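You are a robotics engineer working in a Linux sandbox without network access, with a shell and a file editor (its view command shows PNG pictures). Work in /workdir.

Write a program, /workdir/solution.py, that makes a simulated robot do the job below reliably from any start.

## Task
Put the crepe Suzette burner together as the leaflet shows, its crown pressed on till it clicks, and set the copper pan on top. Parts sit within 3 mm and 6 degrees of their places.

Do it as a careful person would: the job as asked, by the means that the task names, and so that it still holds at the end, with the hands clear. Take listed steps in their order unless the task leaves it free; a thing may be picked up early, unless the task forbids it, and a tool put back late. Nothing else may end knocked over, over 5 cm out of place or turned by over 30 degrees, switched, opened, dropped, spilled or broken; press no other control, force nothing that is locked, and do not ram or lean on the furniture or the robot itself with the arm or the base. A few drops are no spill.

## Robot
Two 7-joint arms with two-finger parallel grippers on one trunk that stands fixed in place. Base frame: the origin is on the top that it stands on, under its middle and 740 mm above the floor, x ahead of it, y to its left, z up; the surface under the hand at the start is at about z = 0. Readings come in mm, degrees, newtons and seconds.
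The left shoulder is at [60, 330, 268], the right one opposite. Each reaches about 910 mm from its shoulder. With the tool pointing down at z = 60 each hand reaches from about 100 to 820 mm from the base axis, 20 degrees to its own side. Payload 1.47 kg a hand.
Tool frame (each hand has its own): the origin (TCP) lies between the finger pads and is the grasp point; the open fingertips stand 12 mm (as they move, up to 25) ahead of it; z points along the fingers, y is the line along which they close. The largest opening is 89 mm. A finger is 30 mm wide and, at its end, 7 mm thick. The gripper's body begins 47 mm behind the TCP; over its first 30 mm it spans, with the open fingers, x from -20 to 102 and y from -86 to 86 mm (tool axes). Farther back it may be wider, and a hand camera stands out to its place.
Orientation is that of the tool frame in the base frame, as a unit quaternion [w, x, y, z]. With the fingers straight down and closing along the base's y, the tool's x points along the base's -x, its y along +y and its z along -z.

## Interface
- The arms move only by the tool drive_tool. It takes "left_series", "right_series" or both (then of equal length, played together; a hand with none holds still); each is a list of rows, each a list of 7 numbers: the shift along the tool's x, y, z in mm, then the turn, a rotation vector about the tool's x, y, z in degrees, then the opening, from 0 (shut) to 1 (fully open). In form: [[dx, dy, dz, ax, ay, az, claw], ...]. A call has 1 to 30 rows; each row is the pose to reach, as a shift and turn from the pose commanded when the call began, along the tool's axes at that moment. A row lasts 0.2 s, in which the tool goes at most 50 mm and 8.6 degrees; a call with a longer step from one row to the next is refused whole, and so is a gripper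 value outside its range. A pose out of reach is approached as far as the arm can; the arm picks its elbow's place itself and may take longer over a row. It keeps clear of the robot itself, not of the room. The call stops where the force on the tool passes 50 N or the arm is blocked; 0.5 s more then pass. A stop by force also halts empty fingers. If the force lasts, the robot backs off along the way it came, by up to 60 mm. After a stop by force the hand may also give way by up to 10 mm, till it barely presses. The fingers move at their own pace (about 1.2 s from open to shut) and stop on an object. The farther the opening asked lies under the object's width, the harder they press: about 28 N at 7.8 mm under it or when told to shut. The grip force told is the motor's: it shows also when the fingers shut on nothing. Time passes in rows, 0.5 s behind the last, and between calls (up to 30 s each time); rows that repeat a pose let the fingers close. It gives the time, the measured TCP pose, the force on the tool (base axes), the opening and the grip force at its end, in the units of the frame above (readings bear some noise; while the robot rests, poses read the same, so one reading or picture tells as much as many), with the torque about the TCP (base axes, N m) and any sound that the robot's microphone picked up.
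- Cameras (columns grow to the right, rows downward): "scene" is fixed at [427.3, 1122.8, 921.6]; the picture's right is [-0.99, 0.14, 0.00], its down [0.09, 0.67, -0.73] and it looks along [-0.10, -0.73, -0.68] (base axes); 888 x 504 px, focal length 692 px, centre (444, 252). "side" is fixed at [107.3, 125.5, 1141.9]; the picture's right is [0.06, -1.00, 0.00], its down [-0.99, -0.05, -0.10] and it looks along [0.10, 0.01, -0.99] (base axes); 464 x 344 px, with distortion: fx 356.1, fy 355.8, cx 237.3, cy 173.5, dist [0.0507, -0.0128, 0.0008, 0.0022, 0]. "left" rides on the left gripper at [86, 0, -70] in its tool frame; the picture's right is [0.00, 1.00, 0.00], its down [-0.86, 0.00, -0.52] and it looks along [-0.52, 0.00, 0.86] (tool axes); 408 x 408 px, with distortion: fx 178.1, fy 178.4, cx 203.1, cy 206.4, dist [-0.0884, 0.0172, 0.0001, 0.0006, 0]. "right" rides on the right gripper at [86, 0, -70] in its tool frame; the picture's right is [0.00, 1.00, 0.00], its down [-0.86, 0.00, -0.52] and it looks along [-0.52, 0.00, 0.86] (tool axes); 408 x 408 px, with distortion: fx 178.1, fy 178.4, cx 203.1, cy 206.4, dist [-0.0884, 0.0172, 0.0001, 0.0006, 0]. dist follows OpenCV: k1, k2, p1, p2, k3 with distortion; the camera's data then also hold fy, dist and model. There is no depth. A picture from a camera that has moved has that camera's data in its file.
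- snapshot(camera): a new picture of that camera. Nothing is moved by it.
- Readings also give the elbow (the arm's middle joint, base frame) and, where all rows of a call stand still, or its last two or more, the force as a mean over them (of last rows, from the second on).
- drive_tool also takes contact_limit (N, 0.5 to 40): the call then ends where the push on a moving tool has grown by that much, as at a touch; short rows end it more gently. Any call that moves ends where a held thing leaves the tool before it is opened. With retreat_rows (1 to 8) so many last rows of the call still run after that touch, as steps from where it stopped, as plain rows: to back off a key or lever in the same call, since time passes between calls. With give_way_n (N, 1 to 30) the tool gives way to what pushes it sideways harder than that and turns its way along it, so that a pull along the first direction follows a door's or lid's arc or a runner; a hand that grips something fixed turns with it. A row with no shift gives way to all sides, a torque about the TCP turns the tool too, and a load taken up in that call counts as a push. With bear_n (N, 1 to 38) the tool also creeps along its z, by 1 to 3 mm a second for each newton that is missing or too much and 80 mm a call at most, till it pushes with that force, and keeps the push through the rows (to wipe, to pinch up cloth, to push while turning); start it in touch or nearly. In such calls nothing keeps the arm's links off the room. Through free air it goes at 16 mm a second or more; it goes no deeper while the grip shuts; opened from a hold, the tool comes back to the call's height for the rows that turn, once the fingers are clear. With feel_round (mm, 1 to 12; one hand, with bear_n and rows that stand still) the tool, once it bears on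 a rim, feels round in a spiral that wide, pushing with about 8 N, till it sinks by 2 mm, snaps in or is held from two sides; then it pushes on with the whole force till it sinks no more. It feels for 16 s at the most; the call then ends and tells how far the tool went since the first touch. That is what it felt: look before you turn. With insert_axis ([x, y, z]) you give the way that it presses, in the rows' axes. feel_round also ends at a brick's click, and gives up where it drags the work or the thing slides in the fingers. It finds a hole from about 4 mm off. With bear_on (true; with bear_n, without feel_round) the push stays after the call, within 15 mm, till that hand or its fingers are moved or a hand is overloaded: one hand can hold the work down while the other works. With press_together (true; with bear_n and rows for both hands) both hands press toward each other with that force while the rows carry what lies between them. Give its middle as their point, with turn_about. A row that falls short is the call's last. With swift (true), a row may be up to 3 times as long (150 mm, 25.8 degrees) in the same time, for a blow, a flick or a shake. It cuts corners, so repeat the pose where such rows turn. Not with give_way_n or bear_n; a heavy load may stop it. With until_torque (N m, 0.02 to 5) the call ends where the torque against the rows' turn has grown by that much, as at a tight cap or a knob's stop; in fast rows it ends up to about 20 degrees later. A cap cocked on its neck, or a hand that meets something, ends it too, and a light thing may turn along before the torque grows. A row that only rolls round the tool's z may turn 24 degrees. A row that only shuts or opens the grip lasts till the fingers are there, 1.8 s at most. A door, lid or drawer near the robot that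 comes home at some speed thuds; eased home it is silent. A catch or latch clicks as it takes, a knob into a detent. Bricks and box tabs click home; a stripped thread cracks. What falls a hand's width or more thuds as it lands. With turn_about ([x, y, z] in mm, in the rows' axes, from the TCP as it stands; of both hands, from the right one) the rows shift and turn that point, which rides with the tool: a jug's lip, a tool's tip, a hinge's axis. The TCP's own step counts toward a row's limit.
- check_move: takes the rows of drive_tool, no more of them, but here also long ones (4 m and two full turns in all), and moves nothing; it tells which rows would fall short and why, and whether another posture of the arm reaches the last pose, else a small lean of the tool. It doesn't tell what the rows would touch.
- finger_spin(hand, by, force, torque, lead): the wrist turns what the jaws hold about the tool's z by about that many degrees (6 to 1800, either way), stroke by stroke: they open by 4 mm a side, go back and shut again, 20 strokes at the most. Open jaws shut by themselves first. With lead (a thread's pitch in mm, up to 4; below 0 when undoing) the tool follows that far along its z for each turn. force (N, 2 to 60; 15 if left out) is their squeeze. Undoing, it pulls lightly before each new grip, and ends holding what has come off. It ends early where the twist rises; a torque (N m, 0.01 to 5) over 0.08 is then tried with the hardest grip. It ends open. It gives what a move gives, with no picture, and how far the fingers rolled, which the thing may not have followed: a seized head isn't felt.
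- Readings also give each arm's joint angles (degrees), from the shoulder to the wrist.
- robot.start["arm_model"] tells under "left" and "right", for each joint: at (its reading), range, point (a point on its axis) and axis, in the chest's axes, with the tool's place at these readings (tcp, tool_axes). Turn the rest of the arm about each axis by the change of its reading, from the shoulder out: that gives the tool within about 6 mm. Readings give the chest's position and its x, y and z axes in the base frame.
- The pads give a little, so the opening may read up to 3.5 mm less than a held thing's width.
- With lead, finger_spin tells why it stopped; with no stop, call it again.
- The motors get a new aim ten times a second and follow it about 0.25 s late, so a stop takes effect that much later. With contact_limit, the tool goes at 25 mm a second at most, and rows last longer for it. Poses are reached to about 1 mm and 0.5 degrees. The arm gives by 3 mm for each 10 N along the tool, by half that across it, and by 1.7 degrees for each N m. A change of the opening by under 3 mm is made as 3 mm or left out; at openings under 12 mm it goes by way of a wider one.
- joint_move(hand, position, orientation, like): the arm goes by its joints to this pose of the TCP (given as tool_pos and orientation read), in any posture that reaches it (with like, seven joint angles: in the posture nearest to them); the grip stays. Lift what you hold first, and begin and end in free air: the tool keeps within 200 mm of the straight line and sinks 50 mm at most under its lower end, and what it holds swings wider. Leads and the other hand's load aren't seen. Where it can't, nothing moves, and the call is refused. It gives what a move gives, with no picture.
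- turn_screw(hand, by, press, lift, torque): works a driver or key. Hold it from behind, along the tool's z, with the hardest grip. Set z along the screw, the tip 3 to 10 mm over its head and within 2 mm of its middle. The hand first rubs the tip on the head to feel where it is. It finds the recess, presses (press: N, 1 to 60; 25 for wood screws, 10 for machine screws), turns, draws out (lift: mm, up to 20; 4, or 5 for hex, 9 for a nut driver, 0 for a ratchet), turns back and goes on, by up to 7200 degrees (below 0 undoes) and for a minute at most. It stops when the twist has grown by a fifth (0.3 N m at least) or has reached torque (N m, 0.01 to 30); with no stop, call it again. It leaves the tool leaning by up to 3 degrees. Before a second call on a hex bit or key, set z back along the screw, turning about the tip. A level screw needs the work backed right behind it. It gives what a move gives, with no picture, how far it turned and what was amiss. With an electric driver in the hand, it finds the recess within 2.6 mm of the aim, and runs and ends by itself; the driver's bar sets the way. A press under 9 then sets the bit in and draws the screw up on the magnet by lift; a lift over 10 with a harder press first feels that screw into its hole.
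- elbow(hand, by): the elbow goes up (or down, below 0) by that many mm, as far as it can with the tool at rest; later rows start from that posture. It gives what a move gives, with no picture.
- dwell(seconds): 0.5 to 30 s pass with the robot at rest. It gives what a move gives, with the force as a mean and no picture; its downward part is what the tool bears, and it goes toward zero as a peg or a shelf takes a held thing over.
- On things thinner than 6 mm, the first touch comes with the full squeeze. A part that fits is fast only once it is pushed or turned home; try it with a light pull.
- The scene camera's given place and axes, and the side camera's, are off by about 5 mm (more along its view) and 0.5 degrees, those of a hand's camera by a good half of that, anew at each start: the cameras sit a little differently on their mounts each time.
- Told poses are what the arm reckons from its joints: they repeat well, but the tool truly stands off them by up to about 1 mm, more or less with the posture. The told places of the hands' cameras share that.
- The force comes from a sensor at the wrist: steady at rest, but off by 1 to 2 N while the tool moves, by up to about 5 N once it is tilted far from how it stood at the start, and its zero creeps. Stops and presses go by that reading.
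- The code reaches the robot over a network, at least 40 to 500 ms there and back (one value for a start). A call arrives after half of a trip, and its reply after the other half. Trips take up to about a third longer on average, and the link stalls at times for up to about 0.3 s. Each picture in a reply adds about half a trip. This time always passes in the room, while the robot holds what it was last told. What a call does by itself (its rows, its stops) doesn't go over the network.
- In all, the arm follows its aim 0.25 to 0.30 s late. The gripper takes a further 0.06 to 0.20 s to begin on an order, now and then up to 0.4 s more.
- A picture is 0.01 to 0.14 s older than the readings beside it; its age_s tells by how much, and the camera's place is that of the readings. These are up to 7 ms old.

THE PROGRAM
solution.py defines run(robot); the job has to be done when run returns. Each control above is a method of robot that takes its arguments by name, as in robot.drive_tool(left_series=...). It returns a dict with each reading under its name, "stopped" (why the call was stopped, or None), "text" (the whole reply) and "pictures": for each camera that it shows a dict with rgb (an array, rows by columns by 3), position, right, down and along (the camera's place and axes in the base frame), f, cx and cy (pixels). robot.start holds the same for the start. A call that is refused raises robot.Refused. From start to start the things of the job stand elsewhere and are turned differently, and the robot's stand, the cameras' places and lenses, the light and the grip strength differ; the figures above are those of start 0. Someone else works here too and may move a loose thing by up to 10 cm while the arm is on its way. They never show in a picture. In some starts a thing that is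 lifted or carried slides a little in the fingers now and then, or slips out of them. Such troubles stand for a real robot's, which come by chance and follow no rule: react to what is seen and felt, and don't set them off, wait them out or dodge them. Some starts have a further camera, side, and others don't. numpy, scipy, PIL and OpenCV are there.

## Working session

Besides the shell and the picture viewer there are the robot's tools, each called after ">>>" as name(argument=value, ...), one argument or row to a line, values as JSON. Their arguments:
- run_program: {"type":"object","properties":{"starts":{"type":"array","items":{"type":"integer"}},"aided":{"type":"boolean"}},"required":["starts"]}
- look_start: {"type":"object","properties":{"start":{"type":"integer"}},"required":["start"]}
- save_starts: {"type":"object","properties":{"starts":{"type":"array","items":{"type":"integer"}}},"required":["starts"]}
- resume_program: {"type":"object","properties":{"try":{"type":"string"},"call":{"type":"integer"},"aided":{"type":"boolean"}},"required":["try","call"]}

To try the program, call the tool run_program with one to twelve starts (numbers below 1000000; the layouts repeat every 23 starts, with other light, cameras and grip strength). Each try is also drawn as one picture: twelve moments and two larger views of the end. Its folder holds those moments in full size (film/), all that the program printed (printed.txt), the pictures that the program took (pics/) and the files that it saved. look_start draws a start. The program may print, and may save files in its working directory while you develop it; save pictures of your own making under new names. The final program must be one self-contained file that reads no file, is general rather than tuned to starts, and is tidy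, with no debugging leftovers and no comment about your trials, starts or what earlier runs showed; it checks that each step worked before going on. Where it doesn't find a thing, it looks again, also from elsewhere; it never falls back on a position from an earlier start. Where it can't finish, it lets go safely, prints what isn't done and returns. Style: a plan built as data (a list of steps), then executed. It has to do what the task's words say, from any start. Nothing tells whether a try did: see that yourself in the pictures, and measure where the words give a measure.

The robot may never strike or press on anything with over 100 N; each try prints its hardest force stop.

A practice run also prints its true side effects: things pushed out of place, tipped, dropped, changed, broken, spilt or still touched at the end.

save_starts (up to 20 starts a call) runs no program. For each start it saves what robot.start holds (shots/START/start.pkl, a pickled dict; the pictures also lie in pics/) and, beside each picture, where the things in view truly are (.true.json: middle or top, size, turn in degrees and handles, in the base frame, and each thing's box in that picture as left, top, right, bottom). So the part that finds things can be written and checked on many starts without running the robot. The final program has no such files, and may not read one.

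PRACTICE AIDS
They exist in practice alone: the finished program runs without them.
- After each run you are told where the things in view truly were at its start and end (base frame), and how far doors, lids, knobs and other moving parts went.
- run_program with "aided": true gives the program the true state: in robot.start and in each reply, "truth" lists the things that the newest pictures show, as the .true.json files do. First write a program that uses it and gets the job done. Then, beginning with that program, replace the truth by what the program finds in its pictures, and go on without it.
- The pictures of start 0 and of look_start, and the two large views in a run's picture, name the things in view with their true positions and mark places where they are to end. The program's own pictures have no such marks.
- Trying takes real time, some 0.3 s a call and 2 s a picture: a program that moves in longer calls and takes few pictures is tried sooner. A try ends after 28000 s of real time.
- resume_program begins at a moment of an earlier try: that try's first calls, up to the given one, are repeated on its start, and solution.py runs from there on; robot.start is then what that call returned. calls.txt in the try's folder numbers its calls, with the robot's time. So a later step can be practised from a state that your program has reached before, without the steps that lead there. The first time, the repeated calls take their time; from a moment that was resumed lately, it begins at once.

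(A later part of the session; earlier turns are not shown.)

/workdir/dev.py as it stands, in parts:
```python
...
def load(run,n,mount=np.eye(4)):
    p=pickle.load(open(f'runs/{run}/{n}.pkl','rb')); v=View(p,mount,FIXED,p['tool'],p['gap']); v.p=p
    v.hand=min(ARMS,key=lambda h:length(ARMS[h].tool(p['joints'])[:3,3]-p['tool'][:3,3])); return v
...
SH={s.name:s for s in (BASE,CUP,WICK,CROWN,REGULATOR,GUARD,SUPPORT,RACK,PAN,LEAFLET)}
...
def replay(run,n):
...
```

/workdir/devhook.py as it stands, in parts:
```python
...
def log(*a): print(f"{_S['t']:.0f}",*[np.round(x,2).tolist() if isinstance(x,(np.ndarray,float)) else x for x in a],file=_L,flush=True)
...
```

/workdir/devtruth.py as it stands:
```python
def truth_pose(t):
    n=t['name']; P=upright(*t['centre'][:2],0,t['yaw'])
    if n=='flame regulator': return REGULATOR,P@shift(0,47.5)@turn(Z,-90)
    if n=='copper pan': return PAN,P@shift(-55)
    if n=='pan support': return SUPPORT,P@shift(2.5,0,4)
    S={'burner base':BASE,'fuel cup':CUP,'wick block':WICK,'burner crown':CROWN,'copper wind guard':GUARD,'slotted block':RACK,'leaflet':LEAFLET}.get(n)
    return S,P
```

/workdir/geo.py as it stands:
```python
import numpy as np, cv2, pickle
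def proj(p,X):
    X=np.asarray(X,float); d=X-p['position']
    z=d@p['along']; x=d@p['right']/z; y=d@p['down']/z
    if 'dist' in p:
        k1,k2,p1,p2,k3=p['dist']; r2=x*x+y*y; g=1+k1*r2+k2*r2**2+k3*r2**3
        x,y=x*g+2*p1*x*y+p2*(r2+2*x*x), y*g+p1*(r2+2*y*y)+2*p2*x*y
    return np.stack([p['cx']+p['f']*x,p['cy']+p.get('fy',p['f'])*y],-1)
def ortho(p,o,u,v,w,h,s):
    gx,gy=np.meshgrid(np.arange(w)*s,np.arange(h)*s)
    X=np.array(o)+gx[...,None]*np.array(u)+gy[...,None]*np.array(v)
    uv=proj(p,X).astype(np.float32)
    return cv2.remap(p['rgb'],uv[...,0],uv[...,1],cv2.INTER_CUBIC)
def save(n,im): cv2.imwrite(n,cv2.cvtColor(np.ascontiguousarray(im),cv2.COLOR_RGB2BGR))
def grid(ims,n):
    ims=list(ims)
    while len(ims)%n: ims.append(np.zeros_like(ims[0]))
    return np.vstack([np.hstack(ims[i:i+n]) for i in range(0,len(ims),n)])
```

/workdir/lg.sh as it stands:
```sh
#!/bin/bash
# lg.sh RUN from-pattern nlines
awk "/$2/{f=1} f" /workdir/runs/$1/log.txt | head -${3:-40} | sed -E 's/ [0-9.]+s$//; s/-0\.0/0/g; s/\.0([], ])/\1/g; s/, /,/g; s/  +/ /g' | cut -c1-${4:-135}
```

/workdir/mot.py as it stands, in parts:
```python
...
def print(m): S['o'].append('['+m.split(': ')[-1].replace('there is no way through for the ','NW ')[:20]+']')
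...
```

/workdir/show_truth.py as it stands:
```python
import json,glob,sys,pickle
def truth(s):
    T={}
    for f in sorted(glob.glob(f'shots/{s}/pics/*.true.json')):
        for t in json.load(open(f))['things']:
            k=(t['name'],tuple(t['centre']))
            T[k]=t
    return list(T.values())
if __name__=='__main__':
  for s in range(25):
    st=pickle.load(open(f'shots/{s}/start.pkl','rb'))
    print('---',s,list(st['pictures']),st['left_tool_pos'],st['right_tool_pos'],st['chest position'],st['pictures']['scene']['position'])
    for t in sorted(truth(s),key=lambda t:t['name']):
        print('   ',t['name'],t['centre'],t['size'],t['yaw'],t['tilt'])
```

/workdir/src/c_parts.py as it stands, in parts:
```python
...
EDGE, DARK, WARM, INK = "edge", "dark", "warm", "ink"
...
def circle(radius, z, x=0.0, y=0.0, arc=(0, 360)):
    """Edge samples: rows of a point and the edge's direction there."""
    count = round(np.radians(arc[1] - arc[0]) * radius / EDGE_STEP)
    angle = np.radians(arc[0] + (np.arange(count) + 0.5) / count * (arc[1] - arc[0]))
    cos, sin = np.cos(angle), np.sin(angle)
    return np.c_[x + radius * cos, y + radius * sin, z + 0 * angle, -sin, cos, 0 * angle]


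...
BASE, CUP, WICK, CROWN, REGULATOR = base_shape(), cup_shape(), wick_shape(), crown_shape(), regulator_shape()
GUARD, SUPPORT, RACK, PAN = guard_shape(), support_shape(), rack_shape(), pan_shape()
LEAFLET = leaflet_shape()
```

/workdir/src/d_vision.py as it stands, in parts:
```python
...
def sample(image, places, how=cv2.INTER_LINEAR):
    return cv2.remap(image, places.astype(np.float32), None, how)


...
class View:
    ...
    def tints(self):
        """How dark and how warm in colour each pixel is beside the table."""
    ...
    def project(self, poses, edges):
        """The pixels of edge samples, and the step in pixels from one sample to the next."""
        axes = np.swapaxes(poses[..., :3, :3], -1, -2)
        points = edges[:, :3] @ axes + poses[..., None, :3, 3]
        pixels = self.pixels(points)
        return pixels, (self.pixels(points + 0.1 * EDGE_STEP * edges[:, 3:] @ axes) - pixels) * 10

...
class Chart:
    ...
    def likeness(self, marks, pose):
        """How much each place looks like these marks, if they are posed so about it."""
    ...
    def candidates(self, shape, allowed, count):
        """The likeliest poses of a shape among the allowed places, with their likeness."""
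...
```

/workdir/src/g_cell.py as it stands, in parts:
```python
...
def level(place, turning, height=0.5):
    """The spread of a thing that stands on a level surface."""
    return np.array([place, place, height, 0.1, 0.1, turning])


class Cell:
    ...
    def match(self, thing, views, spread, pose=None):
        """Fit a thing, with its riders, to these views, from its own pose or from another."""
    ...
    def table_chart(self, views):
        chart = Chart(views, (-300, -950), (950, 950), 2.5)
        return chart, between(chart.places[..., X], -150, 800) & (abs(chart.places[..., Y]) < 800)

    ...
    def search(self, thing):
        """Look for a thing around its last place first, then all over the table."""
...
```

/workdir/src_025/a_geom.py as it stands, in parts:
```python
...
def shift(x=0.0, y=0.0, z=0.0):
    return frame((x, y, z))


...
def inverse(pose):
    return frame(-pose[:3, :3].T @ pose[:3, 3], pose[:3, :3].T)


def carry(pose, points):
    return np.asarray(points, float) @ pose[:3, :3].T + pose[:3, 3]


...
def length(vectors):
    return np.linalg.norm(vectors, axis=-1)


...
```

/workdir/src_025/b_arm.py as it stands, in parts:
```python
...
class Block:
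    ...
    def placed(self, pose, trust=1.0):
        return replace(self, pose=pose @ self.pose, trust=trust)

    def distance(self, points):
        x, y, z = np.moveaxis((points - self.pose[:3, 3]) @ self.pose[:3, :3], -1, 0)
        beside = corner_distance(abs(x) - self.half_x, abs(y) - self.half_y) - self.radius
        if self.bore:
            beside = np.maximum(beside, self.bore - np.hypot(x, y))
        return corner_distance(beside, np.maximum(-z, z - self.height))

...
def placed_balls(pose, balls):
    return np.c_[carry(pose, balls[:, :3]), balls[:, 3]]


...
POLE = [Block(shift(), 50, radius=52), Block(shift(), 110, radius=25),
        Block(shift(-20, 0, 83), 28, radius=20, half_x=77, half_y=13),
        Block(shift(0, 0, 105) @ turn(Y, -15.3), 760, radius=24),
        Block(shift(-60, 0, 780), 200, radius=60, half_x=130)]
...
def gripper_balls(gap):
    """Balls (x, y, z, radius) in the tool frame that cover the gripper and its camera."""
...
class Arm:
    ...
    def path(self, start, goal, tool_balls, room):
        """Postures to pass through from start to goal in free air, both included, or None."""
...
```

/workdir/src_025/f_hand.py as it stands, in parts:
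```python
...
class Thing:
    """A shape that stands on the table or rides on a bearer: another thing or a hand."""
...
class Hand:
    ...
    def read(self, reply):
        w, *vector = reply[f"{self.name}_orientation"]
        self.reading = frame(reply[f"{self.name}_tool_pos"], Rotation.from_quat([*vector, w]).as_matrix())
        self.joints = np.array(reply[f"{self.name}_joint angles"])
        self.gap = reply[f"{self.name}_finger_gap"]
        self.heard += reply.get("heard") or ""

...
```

View /workdir/v/a.png

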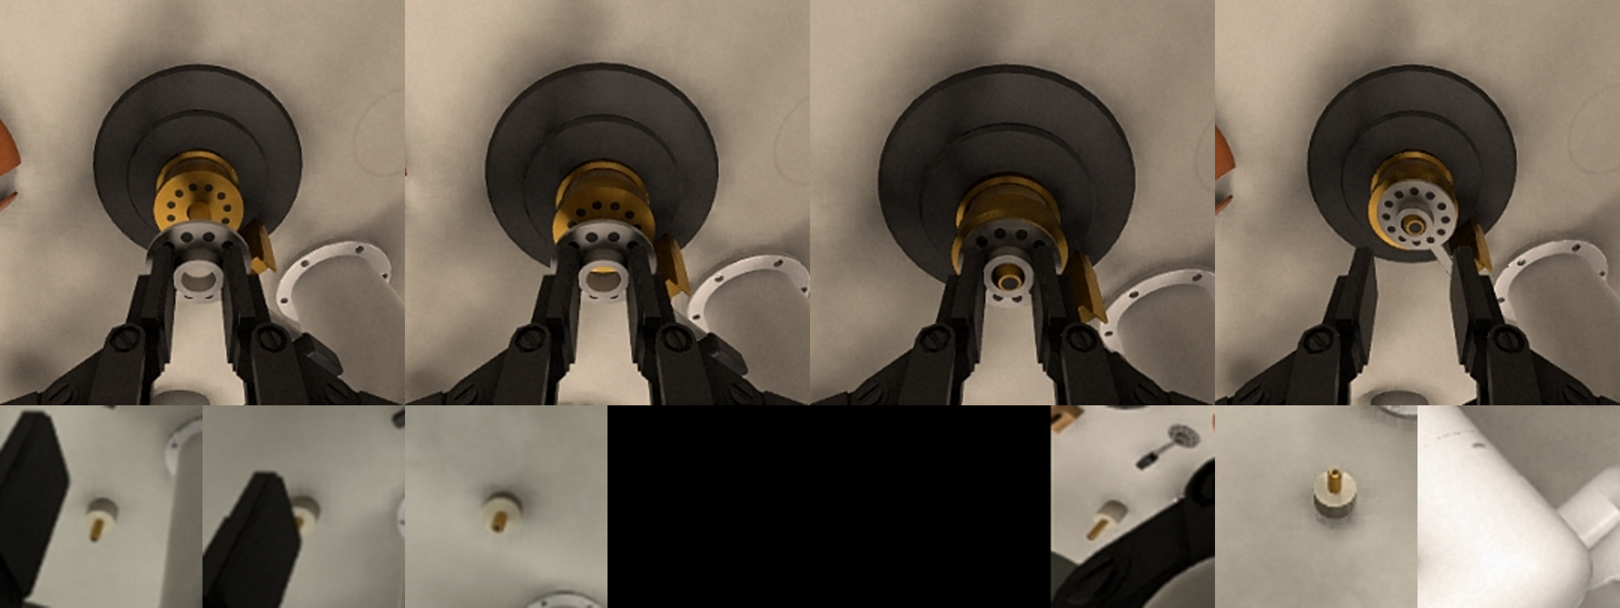

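```bash
cd /workdir && for s in 25 32; do ./lg.sh 026_start$s '===== make room' 30 125 | grep -E 'drive|fit base' | tail -6; done; cat > /tmp/b.py <<'E'
exec(open('dev.py').read())
import re
# nearest approach of fingers / loads to a column's axis below z=90, from the saved views
out=[]
for d in sorted(glob.glob('runs/02[0-6]_*')):
    m=[999,999]
    for f in glob.glob(d+'/v*.pkl'):
        if os.path.getsize(f)>700000: continue
        p=pickle.load(open(f,'rb'))
        if p['tool'] is None or p['tool'][2,3]>130: continue
        B=placed_balls(p['tool'],gripper_balls(p['gap'])); B=B[B[:,2]-B[:,3]<88]
        if len(B): m[0]=min(m[0],min((length(B[:,:2]-(60,y))-B[:,3]).min() for y in (330,-330)))
        for n,P,b in p['things']:
            if b=='hand':
                E=carry(P,SH[n].edges[:,:3]); E=E[E[:,2]<88]
                if len(E): m[1]=min(m[1],min(length(E[:,:2]-(60,y)).min() for y in (330,-330)))
    if min(m)<105: out.append(f'{d[5:]} {m[0]:.0f}/{m[1]:.0f}')
print(*out,sep='; ')
R=[replay('026_start34',n) for n in range(5,13)]; c=R[-1][0]; V=[v for _,v in R]
chart,allowed=c.table_chart(V)
print([(p[:2,3].round(),round(l,2)) for p,l in chart.candidates(WICK,allowed,6)])
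for k in WICK.marks:
    L=chart.likeness([k],np.eye(4)); near=length(chart.places-(163,482))<8; print(k[0],k[2],round(L[near].max()/k[2],2) if k[2]>0 else round(L[near].min()/k[2],2))
for v in V:
    uv,_=v.project(inverse(v.pose)@shift(163,482),circle(2,42)); print(v.p['camera'],sample(v.tints[WARM],uv[None]).mean().round(2),sample(v.open,uv[None]).mean(),sample(v.rgb,uv[None])[0].mean(0).round(),np.median(v.rgb[v.open>0],0))
E
python /tmp/b.py; grep -h 'cand block' runs/02[0-6]*/log.txt | awk '$1<60{print $4}' | sort | tr '\n' ' '
```

```text
239 drive l [405.2,212.6,46.1] F [0,0,0] gap 79.6 
241 drive l [406,212.6,46.5] F [1,3,1] gap 61.2 
243 drive l [403.2,217.3,47] F [8,-11,0] gap 61.2 
245 drive l [403.3,217.3,47] F [1,0,0] gap 80 
248 drive l [401,221.1,155.3] F [1,0,0] gap 80 
248 fit base v[50] s0.83 e911 d[0.3,-1.3,0.1,0,0,-1.3] err[0.2 -0.9 z0.1/0 y0.4 t0.0/0]
283 drive r [387.2,-290.1,45.1] F [0,0,0] gap 79.6 
285 drive r [386.8,-289.9,45.3] F [0,1,0] gap 61.2 
287 drive r [381.8,-287.9,46.3] F [11,-5,0] gap 61.2 
289 drive r [381.8,-287.9,46.3] F [0,0,0] gap 79.9 
291 drive r [376.6,-285.9,155.1] F [0,0,0] gap 79.9 
291 fit base v[60] s0.82 e804 d[-0.5,0.2,0.2,-0.1,0,1.6] err[0.7 0.7 z0.2/0 y0.2 t0.1/0]
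020_start1 85/86; 020_start7 156/86; 022_start1 87/86; 022_start6 83/78; 022_start9 102/95; 023_start13 103/92; 025_start16 103/102; 025_start4 142/58; 026_start25 104/99; 026_start27 139/74; 026_start30 157/85; 026_start32 101/92
[(array([355., 425.]), np.float64(0.4)), (array([520., 135.]), np.float64(0.4)), (array([162., 485.]), np.float64(0.35)), (array([120., 135.]), np.float64(0.34)), (array([430., 155.]), np.float64(0.33)), (array([ 612., -412.]), np.float64(0.31))]
edge 0.5 0.18
edge 0.3 0.12
warm 0.25 0.55
warm 0.25 0.48
warm -0.5 0.08
left 0.99 1.0 [104.  78.  34.] [149. 143. 127.]
left 0.18 0.008300781 [26. 22. 15.] [137. 133. 117.]
left 0.92 1.0 [106.  81.  38.] [144. 139. 122.]
right 0.0 0.0 [0. 0. 0.] [147. 138. 124.]
right 0.0 0.0 [0. 0. 0.] [138. 128. 115.]
right 0.95 0.0 [115.  86.  41.] [70. 64. 56.]
scene 0.0 1.0 [172. 158. 133.] [87. 75. 64.]
side 0.0 0.0 [236. 227. 218.] [127. 118. 105.]
l0.35 l0.42 l0.45 l0.47 l0.50 l0.52 l0.52 l0.53 l0.54 l0.55 l0.57 l0.58 l0.58 l0.58 l0.60 l0.61 l0.61 l0.62 l0.62 l0.62 l0.62 l0.62 l0.63 l0.63 l0.64 l0.64 l0.64 l0.65 l0.65 l0.65 l0.66 l0.66 l0.66 l0.67 l0.68 l0.68 l0.69 l0.70 l0.71 l0.71 l0.71 l0.72 l0.72 l0.72 l0.73 l0.74 l0.74 l0.74 l0.76 l0.76 l0.76 l0.77 l0.77 l0.78 l0.79 l0.81 
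```

```bash
cd /workdir && cat > fp.py <<'E'
exec(open('dev.py').read())
import re
runs=[d[5:] for d in sorted(glob.glob('runs/02[0-9]_*')) if os.path.exists(d+'/v14.pkl')][int(sys.argv[1])::2]
res=[]
for run in runs:
    L=open(f'runs/{run}/log.txt').read(); m=re.search(r'fit base v(\[[\d, ]+\])',L)
    if not m: continue
    ns=eval(m[1]); R=[replay(run,n) for n in ns]; c=R[-1][0]; V=[v for _,v in R]
    s=int(run.split('start')[1]); T={S:P for t in truth(s%23) for S,P in [truth_pose(t)] if S}
    T.update({S:P for v in V for t in v.p['truth'] or [] for S,P in [truth_pose(t)] if S})
    chart,allowed=c.table_chart(V)
    c.things=[Thing(S,T[S]) for S in (LEAFLET,BASE,PAN,GUARD,RACK) if S in T]
    for S in (CROWN,WICK,REGULATOR,CUP):
        th=Thing(S,np.eye(4)); A=allowed
        points=np.dstack([chart.places,np.full(allowed.shape,1.0)])
        for block in POLE[:1]+[h.arm.column[0] for h in c.hands]+[replace(b,bore=0).placed(n.pose) for n in c.things for b in n.shape.bulk]: A=A&(np.maximum(block.distance(points),block.least)>7)
        row=[]
        for pose,l in chart.candidates(S,A,5):
            f=c.match(th,V,level(3,4),pose); row.append((length(f.pose[:2,3]-T[S][:2,3])<14,l,f.score,f.extent))
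        res.append((run,S.name,row)); c.things.append(Thing(S,T[S]))
    pickle.dump(res,open(f'/tmp/fp{sys.argv[1]}.pkl','wb'))
E
export OMP_NUM_THREADS=1 OPENBLAS_NUM_THREADS=1; (nohup python fp.py 0 > o0.txt 2>&1 &) ; (nohup python fp.py 1 > o1.txt 2>&1 &) ; 
f(){ awk "/$2/{f=1} f" runs/$1/log.txt | sed -E 's/ [0-9.]+s$//; s/-0\.0/0/g; s/\.0([], ])/\1/g; s/, /,/g; s/  +/ /g; s/ d\[[^]]*\]//' | awk '/ fit /{ s=$5; if (last==$3 $4) { if (s>bs) {bs=s; best=$0}; n++; next}; if (best) print best, "x" n; last=$3 $4; bs=s; best=$0; n=1; next} !/ fit / && !/plain|cand/{ if (best) print best, "x" n; best=""; last=""; print}' ; }; declare -f f > ff.sh; f 026_start30 'DROP pan support' | grep -E 'fit supp|choice|PRINT|STOP|DROP|REF' | cut -c1-125 | head -40
```

```text
560 DROP pan support [99.88,22.01,93.13]
564 PRINT set pan support 2 in its notch: the pan support is not where it was
572 fit support v[113,114] s0.36 e202 err[1.7 -5.9 z0.1/-13 y-0.4 t0.0/66] x3
579 fit support v[113,114,115] s0.40 e291 err[1.5 -5.5 z-0.5/-13 y-0.2 t0.0/66] x57
621 fit support v[116,117] s0.33 e152 err[13.1 -1.8 z-0.2/-13 y0.2 t0.1/66] x2
627 fit support v[116,117,118] s0.55 e52 err[-20.1 27.1 z23.7/70 y-57.9 t29.0/0] x56
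688 fit support v[119,120,121,122,123,124,125,126,127,128] s0.23 e206 err[352.2 251.4 z0.1/4 y-167 t0.0/0] x2
699 fit support v[129,130] s0.45 e145 err[370.7 234.1 z-0.6/4 y12.9 t0.0/0] x5
703 fit support v[129,130,131] s0.45 e212 err[358.7 392.5 z15.8/4 y-65.2 t105.9/0] x58
749 fit support v[132,133,134] s0.16 e329 err[-19.6 32.6 z26.7/70 y-55.3 t27.0/0] x1
749 PRINT set pan support 2 in its notch: the pan support is not where it was
756 fit support v[135,136] s0.45 e78 err[73.1 -87.9 z0/4 y90.6 t0.0/0] x4
763 fit support v[135,136,137] s0.41 e140 err[112 127.2 z37.4/70 y-156.6 t149.3/0] x57
807 fit support v[138,139] s0.35 e166 err[6.5 3.2 z0.4/-13 y14.9 t0.0/66] x3
811 fit support v[138,139,140] s0.34 e239 err[6.6 3.2 z0.6/-13 y13.9 t0.0/66] x57
872 fit support v[141,142,143,144,145,146,147,148,149,150] s0.24 e206 err[343.3 249.8 z0.1/4 y-167.2 t0.0/0] x4
882 fit support v[151,152] s0.39 e151 err[359.4 198.3 z-0.1/4 y-155.5 t0.1/0] x5
886 fit support v[151,152,153] s0.44 e219 err[320.5 392.7 z15.1/4 y-65.7 t106.3/0] x58
931 fit support v[154,155,156] s0.10 e407 err[72.6 -81 z0.3/4 y90.4 t0.0/0] x1
931 PRINT set pan support 2 in its notch: the pan support is not where it was
938 fit support v[157,158] s0.24 e145 err[129 170.1 z0.2/70 y31.1 t0.0/0] x7
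946 fit support v[157,158,159] s0.39 e338 err[183 -63.2 z5.1/4 y-148.7 t55.7/0] x61
996 fit support v[160,161] s0.35 e154 err[48.4 -86.2 z-0.3/4 y92.2 t0.1/0] x5
999 fit support v[160,161,162] s0.46 e219 err[18.4 -107.2 z5.0/4 y-73.4 t50.9/0] x60
1061 fit support v[163,164,165,166,167,168,169,170,171,172] s0.26 e206 err[352.1 251.1 z0.1/4 y-166.8 t0.1/0] x4
1073 fit support v[173,174] s0.44 e145 err[370.6 233.5 z-0.6/4 y13.1 t0.0/0] x7
1076 fit support v[173,174,175] s0.45 e211 err[358.9 392.7 z14.7/4 y-65.3 t106.0/0] x58
1122 fit support v[176,177,178] s0.11 e435 err[22.3 -100 z12.6/4 y-75.7 t54.6/0] x1
1122 PRINT set pan support 2 in its notch: the pan support is not where it was
1130 fit support v[179,180] s0.20 e161 err[-49.6 39.7 z-0.1/70 y-33.3 t0.1/0] x6
1137 fit support v[179,180,181] s0.36 e317 err[90.7 -27.2 z25.5/4 y91.9 t102.7/0] x57
1181 fit support v[182,183] s0.29 e132 err[23.6 -108 z1.8/4 y-71.4 t49.2/0] x1
1184 fit support v[182,183,184] s0.36 e189 err[20.2 -48.4 z11.4/4 y-73.7 t46.3/0] x55
1248 fit support v[185,186,187,188,189,190,191,192,193,194] s0.26 e206 err[352.4 251.4 z0/4 y-167.6 t0.0/0] x3
1258 fit support v[195,196] s0.36 e146 err[373.7 252 z0.4/4 y-165.9 t0.0/0] x7
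1262 fit support v[195,196,197] s0.43 e210 err[372.9 391.9 z17.6/4 y113.7 t106.0/0] x57
1320 PRINT set pan support 2 in its notch: no hand can look at the pan support
1353 fit support v[203,204,205,206,207,208,209,210,211,212] s0.23 e201 err[339.9 231.5 z0/4 y12.8 t0.0/0] x4
1366 fit support v[213,214] s0.37 e145 err[369.7 212 z-0.1/4 y-155.1 t0.1/0] x7
1369 fit support v[213,214,215] s0.43 e211 err[317.2 391.9 z17.1/4 y-66.1 t109.3/0] x58
```

```bash
cd /workdir && . ./ff.sh; f 026_start33 '===== set pan support 1' | grep -E 'fit supp|choice|PRINT|STOP|DROP|REF|=====' | cut -c1-125 | head -52
```

```text
437 ===== set pan support 1 in its notch
437 --- choice left cost 3.23 grasp 0 tilt 0.0
447 fit support v[92] s0.68 e110 err[0.5 0.6 z3.8/4 y0.5 t0.0/0] x1
447 fit support v[91,92] s0.70 e207 err[0.5 0.8 z3.8/4 y0.5 t0.1/0] x1
452 fit support v[93] s0.76 e60 err[0 -0.2 z3.3/4 y0.5 t0.5/0] x6
455 fit support v[94] s0.88 e67 err[-0.2 0.3 z31.5/32 y0.6 t0.1/0] x6
458 fit support v[95] s0.86 e67 err[0.1 -0.5 z113.6/115 y0.7 t0.4/0] x6
463 fit support v[96] s0.82 e66 err[0.9 -0.1 z28.0/29 y0.7 t0.4/0] x6
467 drive l [368.9,369.1,52] F [0,0,1] gap 7.6 STOP stopped in row 11 (left hand): the force on the tool changed 
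467 fit support v[97] s0.72 e62 err[0.9 -0.1 z3.1/4 y0.7 t1.1/0] x6
471 PRINT set pan support 1 in its notch: the left hand cannot reach the place
471 --- choice left cost 6.99 grasp 7 tilt 0.0
482 fit support v[99] s0.71 e101 err[-0.4 0.8 z3.7/4 y0.7 t0.2/0] x1
482 fit support v[98,99] s0.76 e195 err[-0.4 1 z3.2/4 y0.7 t0.2/0] x1
487 fit support v[100] s0.77 e57 err[-0.2 0.8 z3.5/4 y0.2 t0.4/0] x6
489 fit support v[101] s0.82 e69 err[-0.4 1.7 z29.9/31 y0 t0.2/0] x6
501 fit support v[102] s0.59 e64 err[-1.2 0.2 z128.9/130 y1.2 t0.9/0] x6
505 fit support v[103] s0.69 e62 err[0.7 1.5 z101.6/109 y1.1 t4.2/1] x6
507 fit support v[104] s0.65 e54 err[-2.8 -1.9 z106.3/112 y0.9 t2.4/4] x6
512 fit support v[105] s0.68 e42 err[-1.6 -0.8 z66.0/69 y1.1 t2.4/4] x6
518 fit support v[106,107] s0.56 e152 err[-0.3 -1.7 z68.7/70 y0.2 t3.3/0] x3
518 ===== set pan support 2 in its notch
518 --- choice left cost 4.35 grasp 0 tilt 0.0
527 fit support v[109] s0.77 e110 err[0.6 0.2 z3.8/4 y0.8 t0.1/0] x1
527 fit support v[108,109] s0.76 e208 err[0.6 0.2 z3.5/4 y0.8 t0.1/0] x1
532 fit support v[110] s0.84 e63 err[0.4 -0.2 z3.2/4 y-0.1 t0.4/0] x6
535 fit support v[111] s0.90 e67 err[0.4 -0.1 z31.7/32 y0.1 t0.3/0] x6
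538 DROP pan support [-77.27,229.26,61.29]
541 PRINT set pan support 2 in its notch: the pan support is not where it was
549 fit support v[112,113] s0.37 e198 err[-1.2 -17.4 z0/16 y0.9 t0.1/0] x7
556 fit support v[112,113,114] s0.57 e303 err[-23.5 -1.3 z9.0/4 y0.4 t33.8/0] x60
600 fit support v[115,116] s0.43 e169 err[0.3 3.5 z60.7/16 y-0.2 t1.0/0] x6
603 fit support v[115,116,117] s0.55 e245 err[-4.3 -1.6 z22.7/4 y-177.5 t17.5/0] x59
667 fit support v[118,119,120,121,122,123,124,125,126,127] s0.41 e55 err[270.7 -550.4 z-0.3/70 y-79 t0.1/0] x6
682 fit support v[128,129] s0.28 e139 err[279 -538.1 z-0.1/70 y-79.4 t0.0/0] x7
690 fit support v[128,129,130] s0.33 e170 err[238.3 -639.3 z15.4/70 y146.3 t102.8/0] x61
737 fit support v[131,132,133] s0.44 e213 err[-23.6 -1.3 z8.5/4 y0.5 t33.5/0] x3
737 --- no choice
737 --- choice left cost 22.97 grasp 46 tilt 45.0
749 fit support v[134] s0.54 e58 err[-22.9 -1.3 z7.8/4 y0.5 t33.1/0] x1
753 fit support v[135] s0.64 e63 err[-22.5 -1.1 z7.3/4 y0 t31.5/0] x1
753 fit support v[134,135] s0.59 e119 err[-22.1 -1.2 z7.8/4 y0 t31.3/0] x1
758 fit support v[136] s0.93 e42 err[-24.2 -1.2 z1.0/4 y0 t28.3/0] x6
760 fit support v[137] s0.79 e67 err[-26.6 -1.5 z24.3/32 y0 t28.4/0] x6
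767 --- choice left cost 22.8 grasp 48 tilt 35.0
770 fit support v[138] s0.41 e43 err[-24.6 -5.7 z-6.2/4 y0.2 t29.1/0] x1
775 fit support v[139] s0.33 e6 err[-24.5 -2.1 z-6.4/4 y1.9 t28.0/0] x1
775 fit support v[138,139] s0.58 e24 err[-24.7 -2.5 z-7.3/4 y0.2 t28.2/0] x1
784 PRINT set pan support 2 in its notch: the fingers have missed the pan support
784 --- no choice
784 --- choice left cost 24.24 grasp 46 tilt 45.0
790 fit support v[140] s0.50 e93 err[-29.7 -6.8 z-4.8/4 y-0.6 t26.3/0] x1
```

```bash
cd /workdir; ls; wc -l src/*; cat o0.txt o1.txt | tail -20; ls -la /tmp/fp*.pkl; ps aux | grep python | head
```

```text
HE.pkl
bench.py
build.sh
ck.py
dev.py
devfit.py
devhook.py
devlib.py
devtruth.py
drop.py
e1.py
e2.py
ed.py
exp1.py
fails
feas.py
ff.sh
fit1.py
fit2.py
fit3.py
fp.py
geo.py
hough.py
ih.py
ih2.py
kin.py
lay.py
lay2.py
lg.sh
m1.py
m2.py
meas.py
mot.py
mot.sh
o0.txt
o1.txt
ovl.py
ovl2.py
pics
pk.py
rs.py
runs
shots
show.py
show_truth.py
sl.py
slips.py
solution.py
src
src_014
src_019
src_023
src_025
start0
sv.py
t1.py
t2.py
t3.py
t4.py
t5.py
t6.py
t7.py
t8.py
tb.py
v
    89 src/a_geom.py
   292 src/b_arm.py
   339 src/c_parts.py
   374 src/d_vision.py
    53 src/e_reach.py
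   124 src/f_hand.py
   367 src/g_cell.py
   171 src/h_hold.py
   314 src/i_plan.py
  2123 total
-rw-r--r-- 1 agent agent 2789 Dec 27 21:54 /tmp/fp0.pkl
-rw-r--r-- 1 agent agent 2789 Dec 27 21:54 /tmp/fp1.pkl
agent    14194  0.0  0.0   4320  2640 ?        S    21:54   0:00 grep python
```

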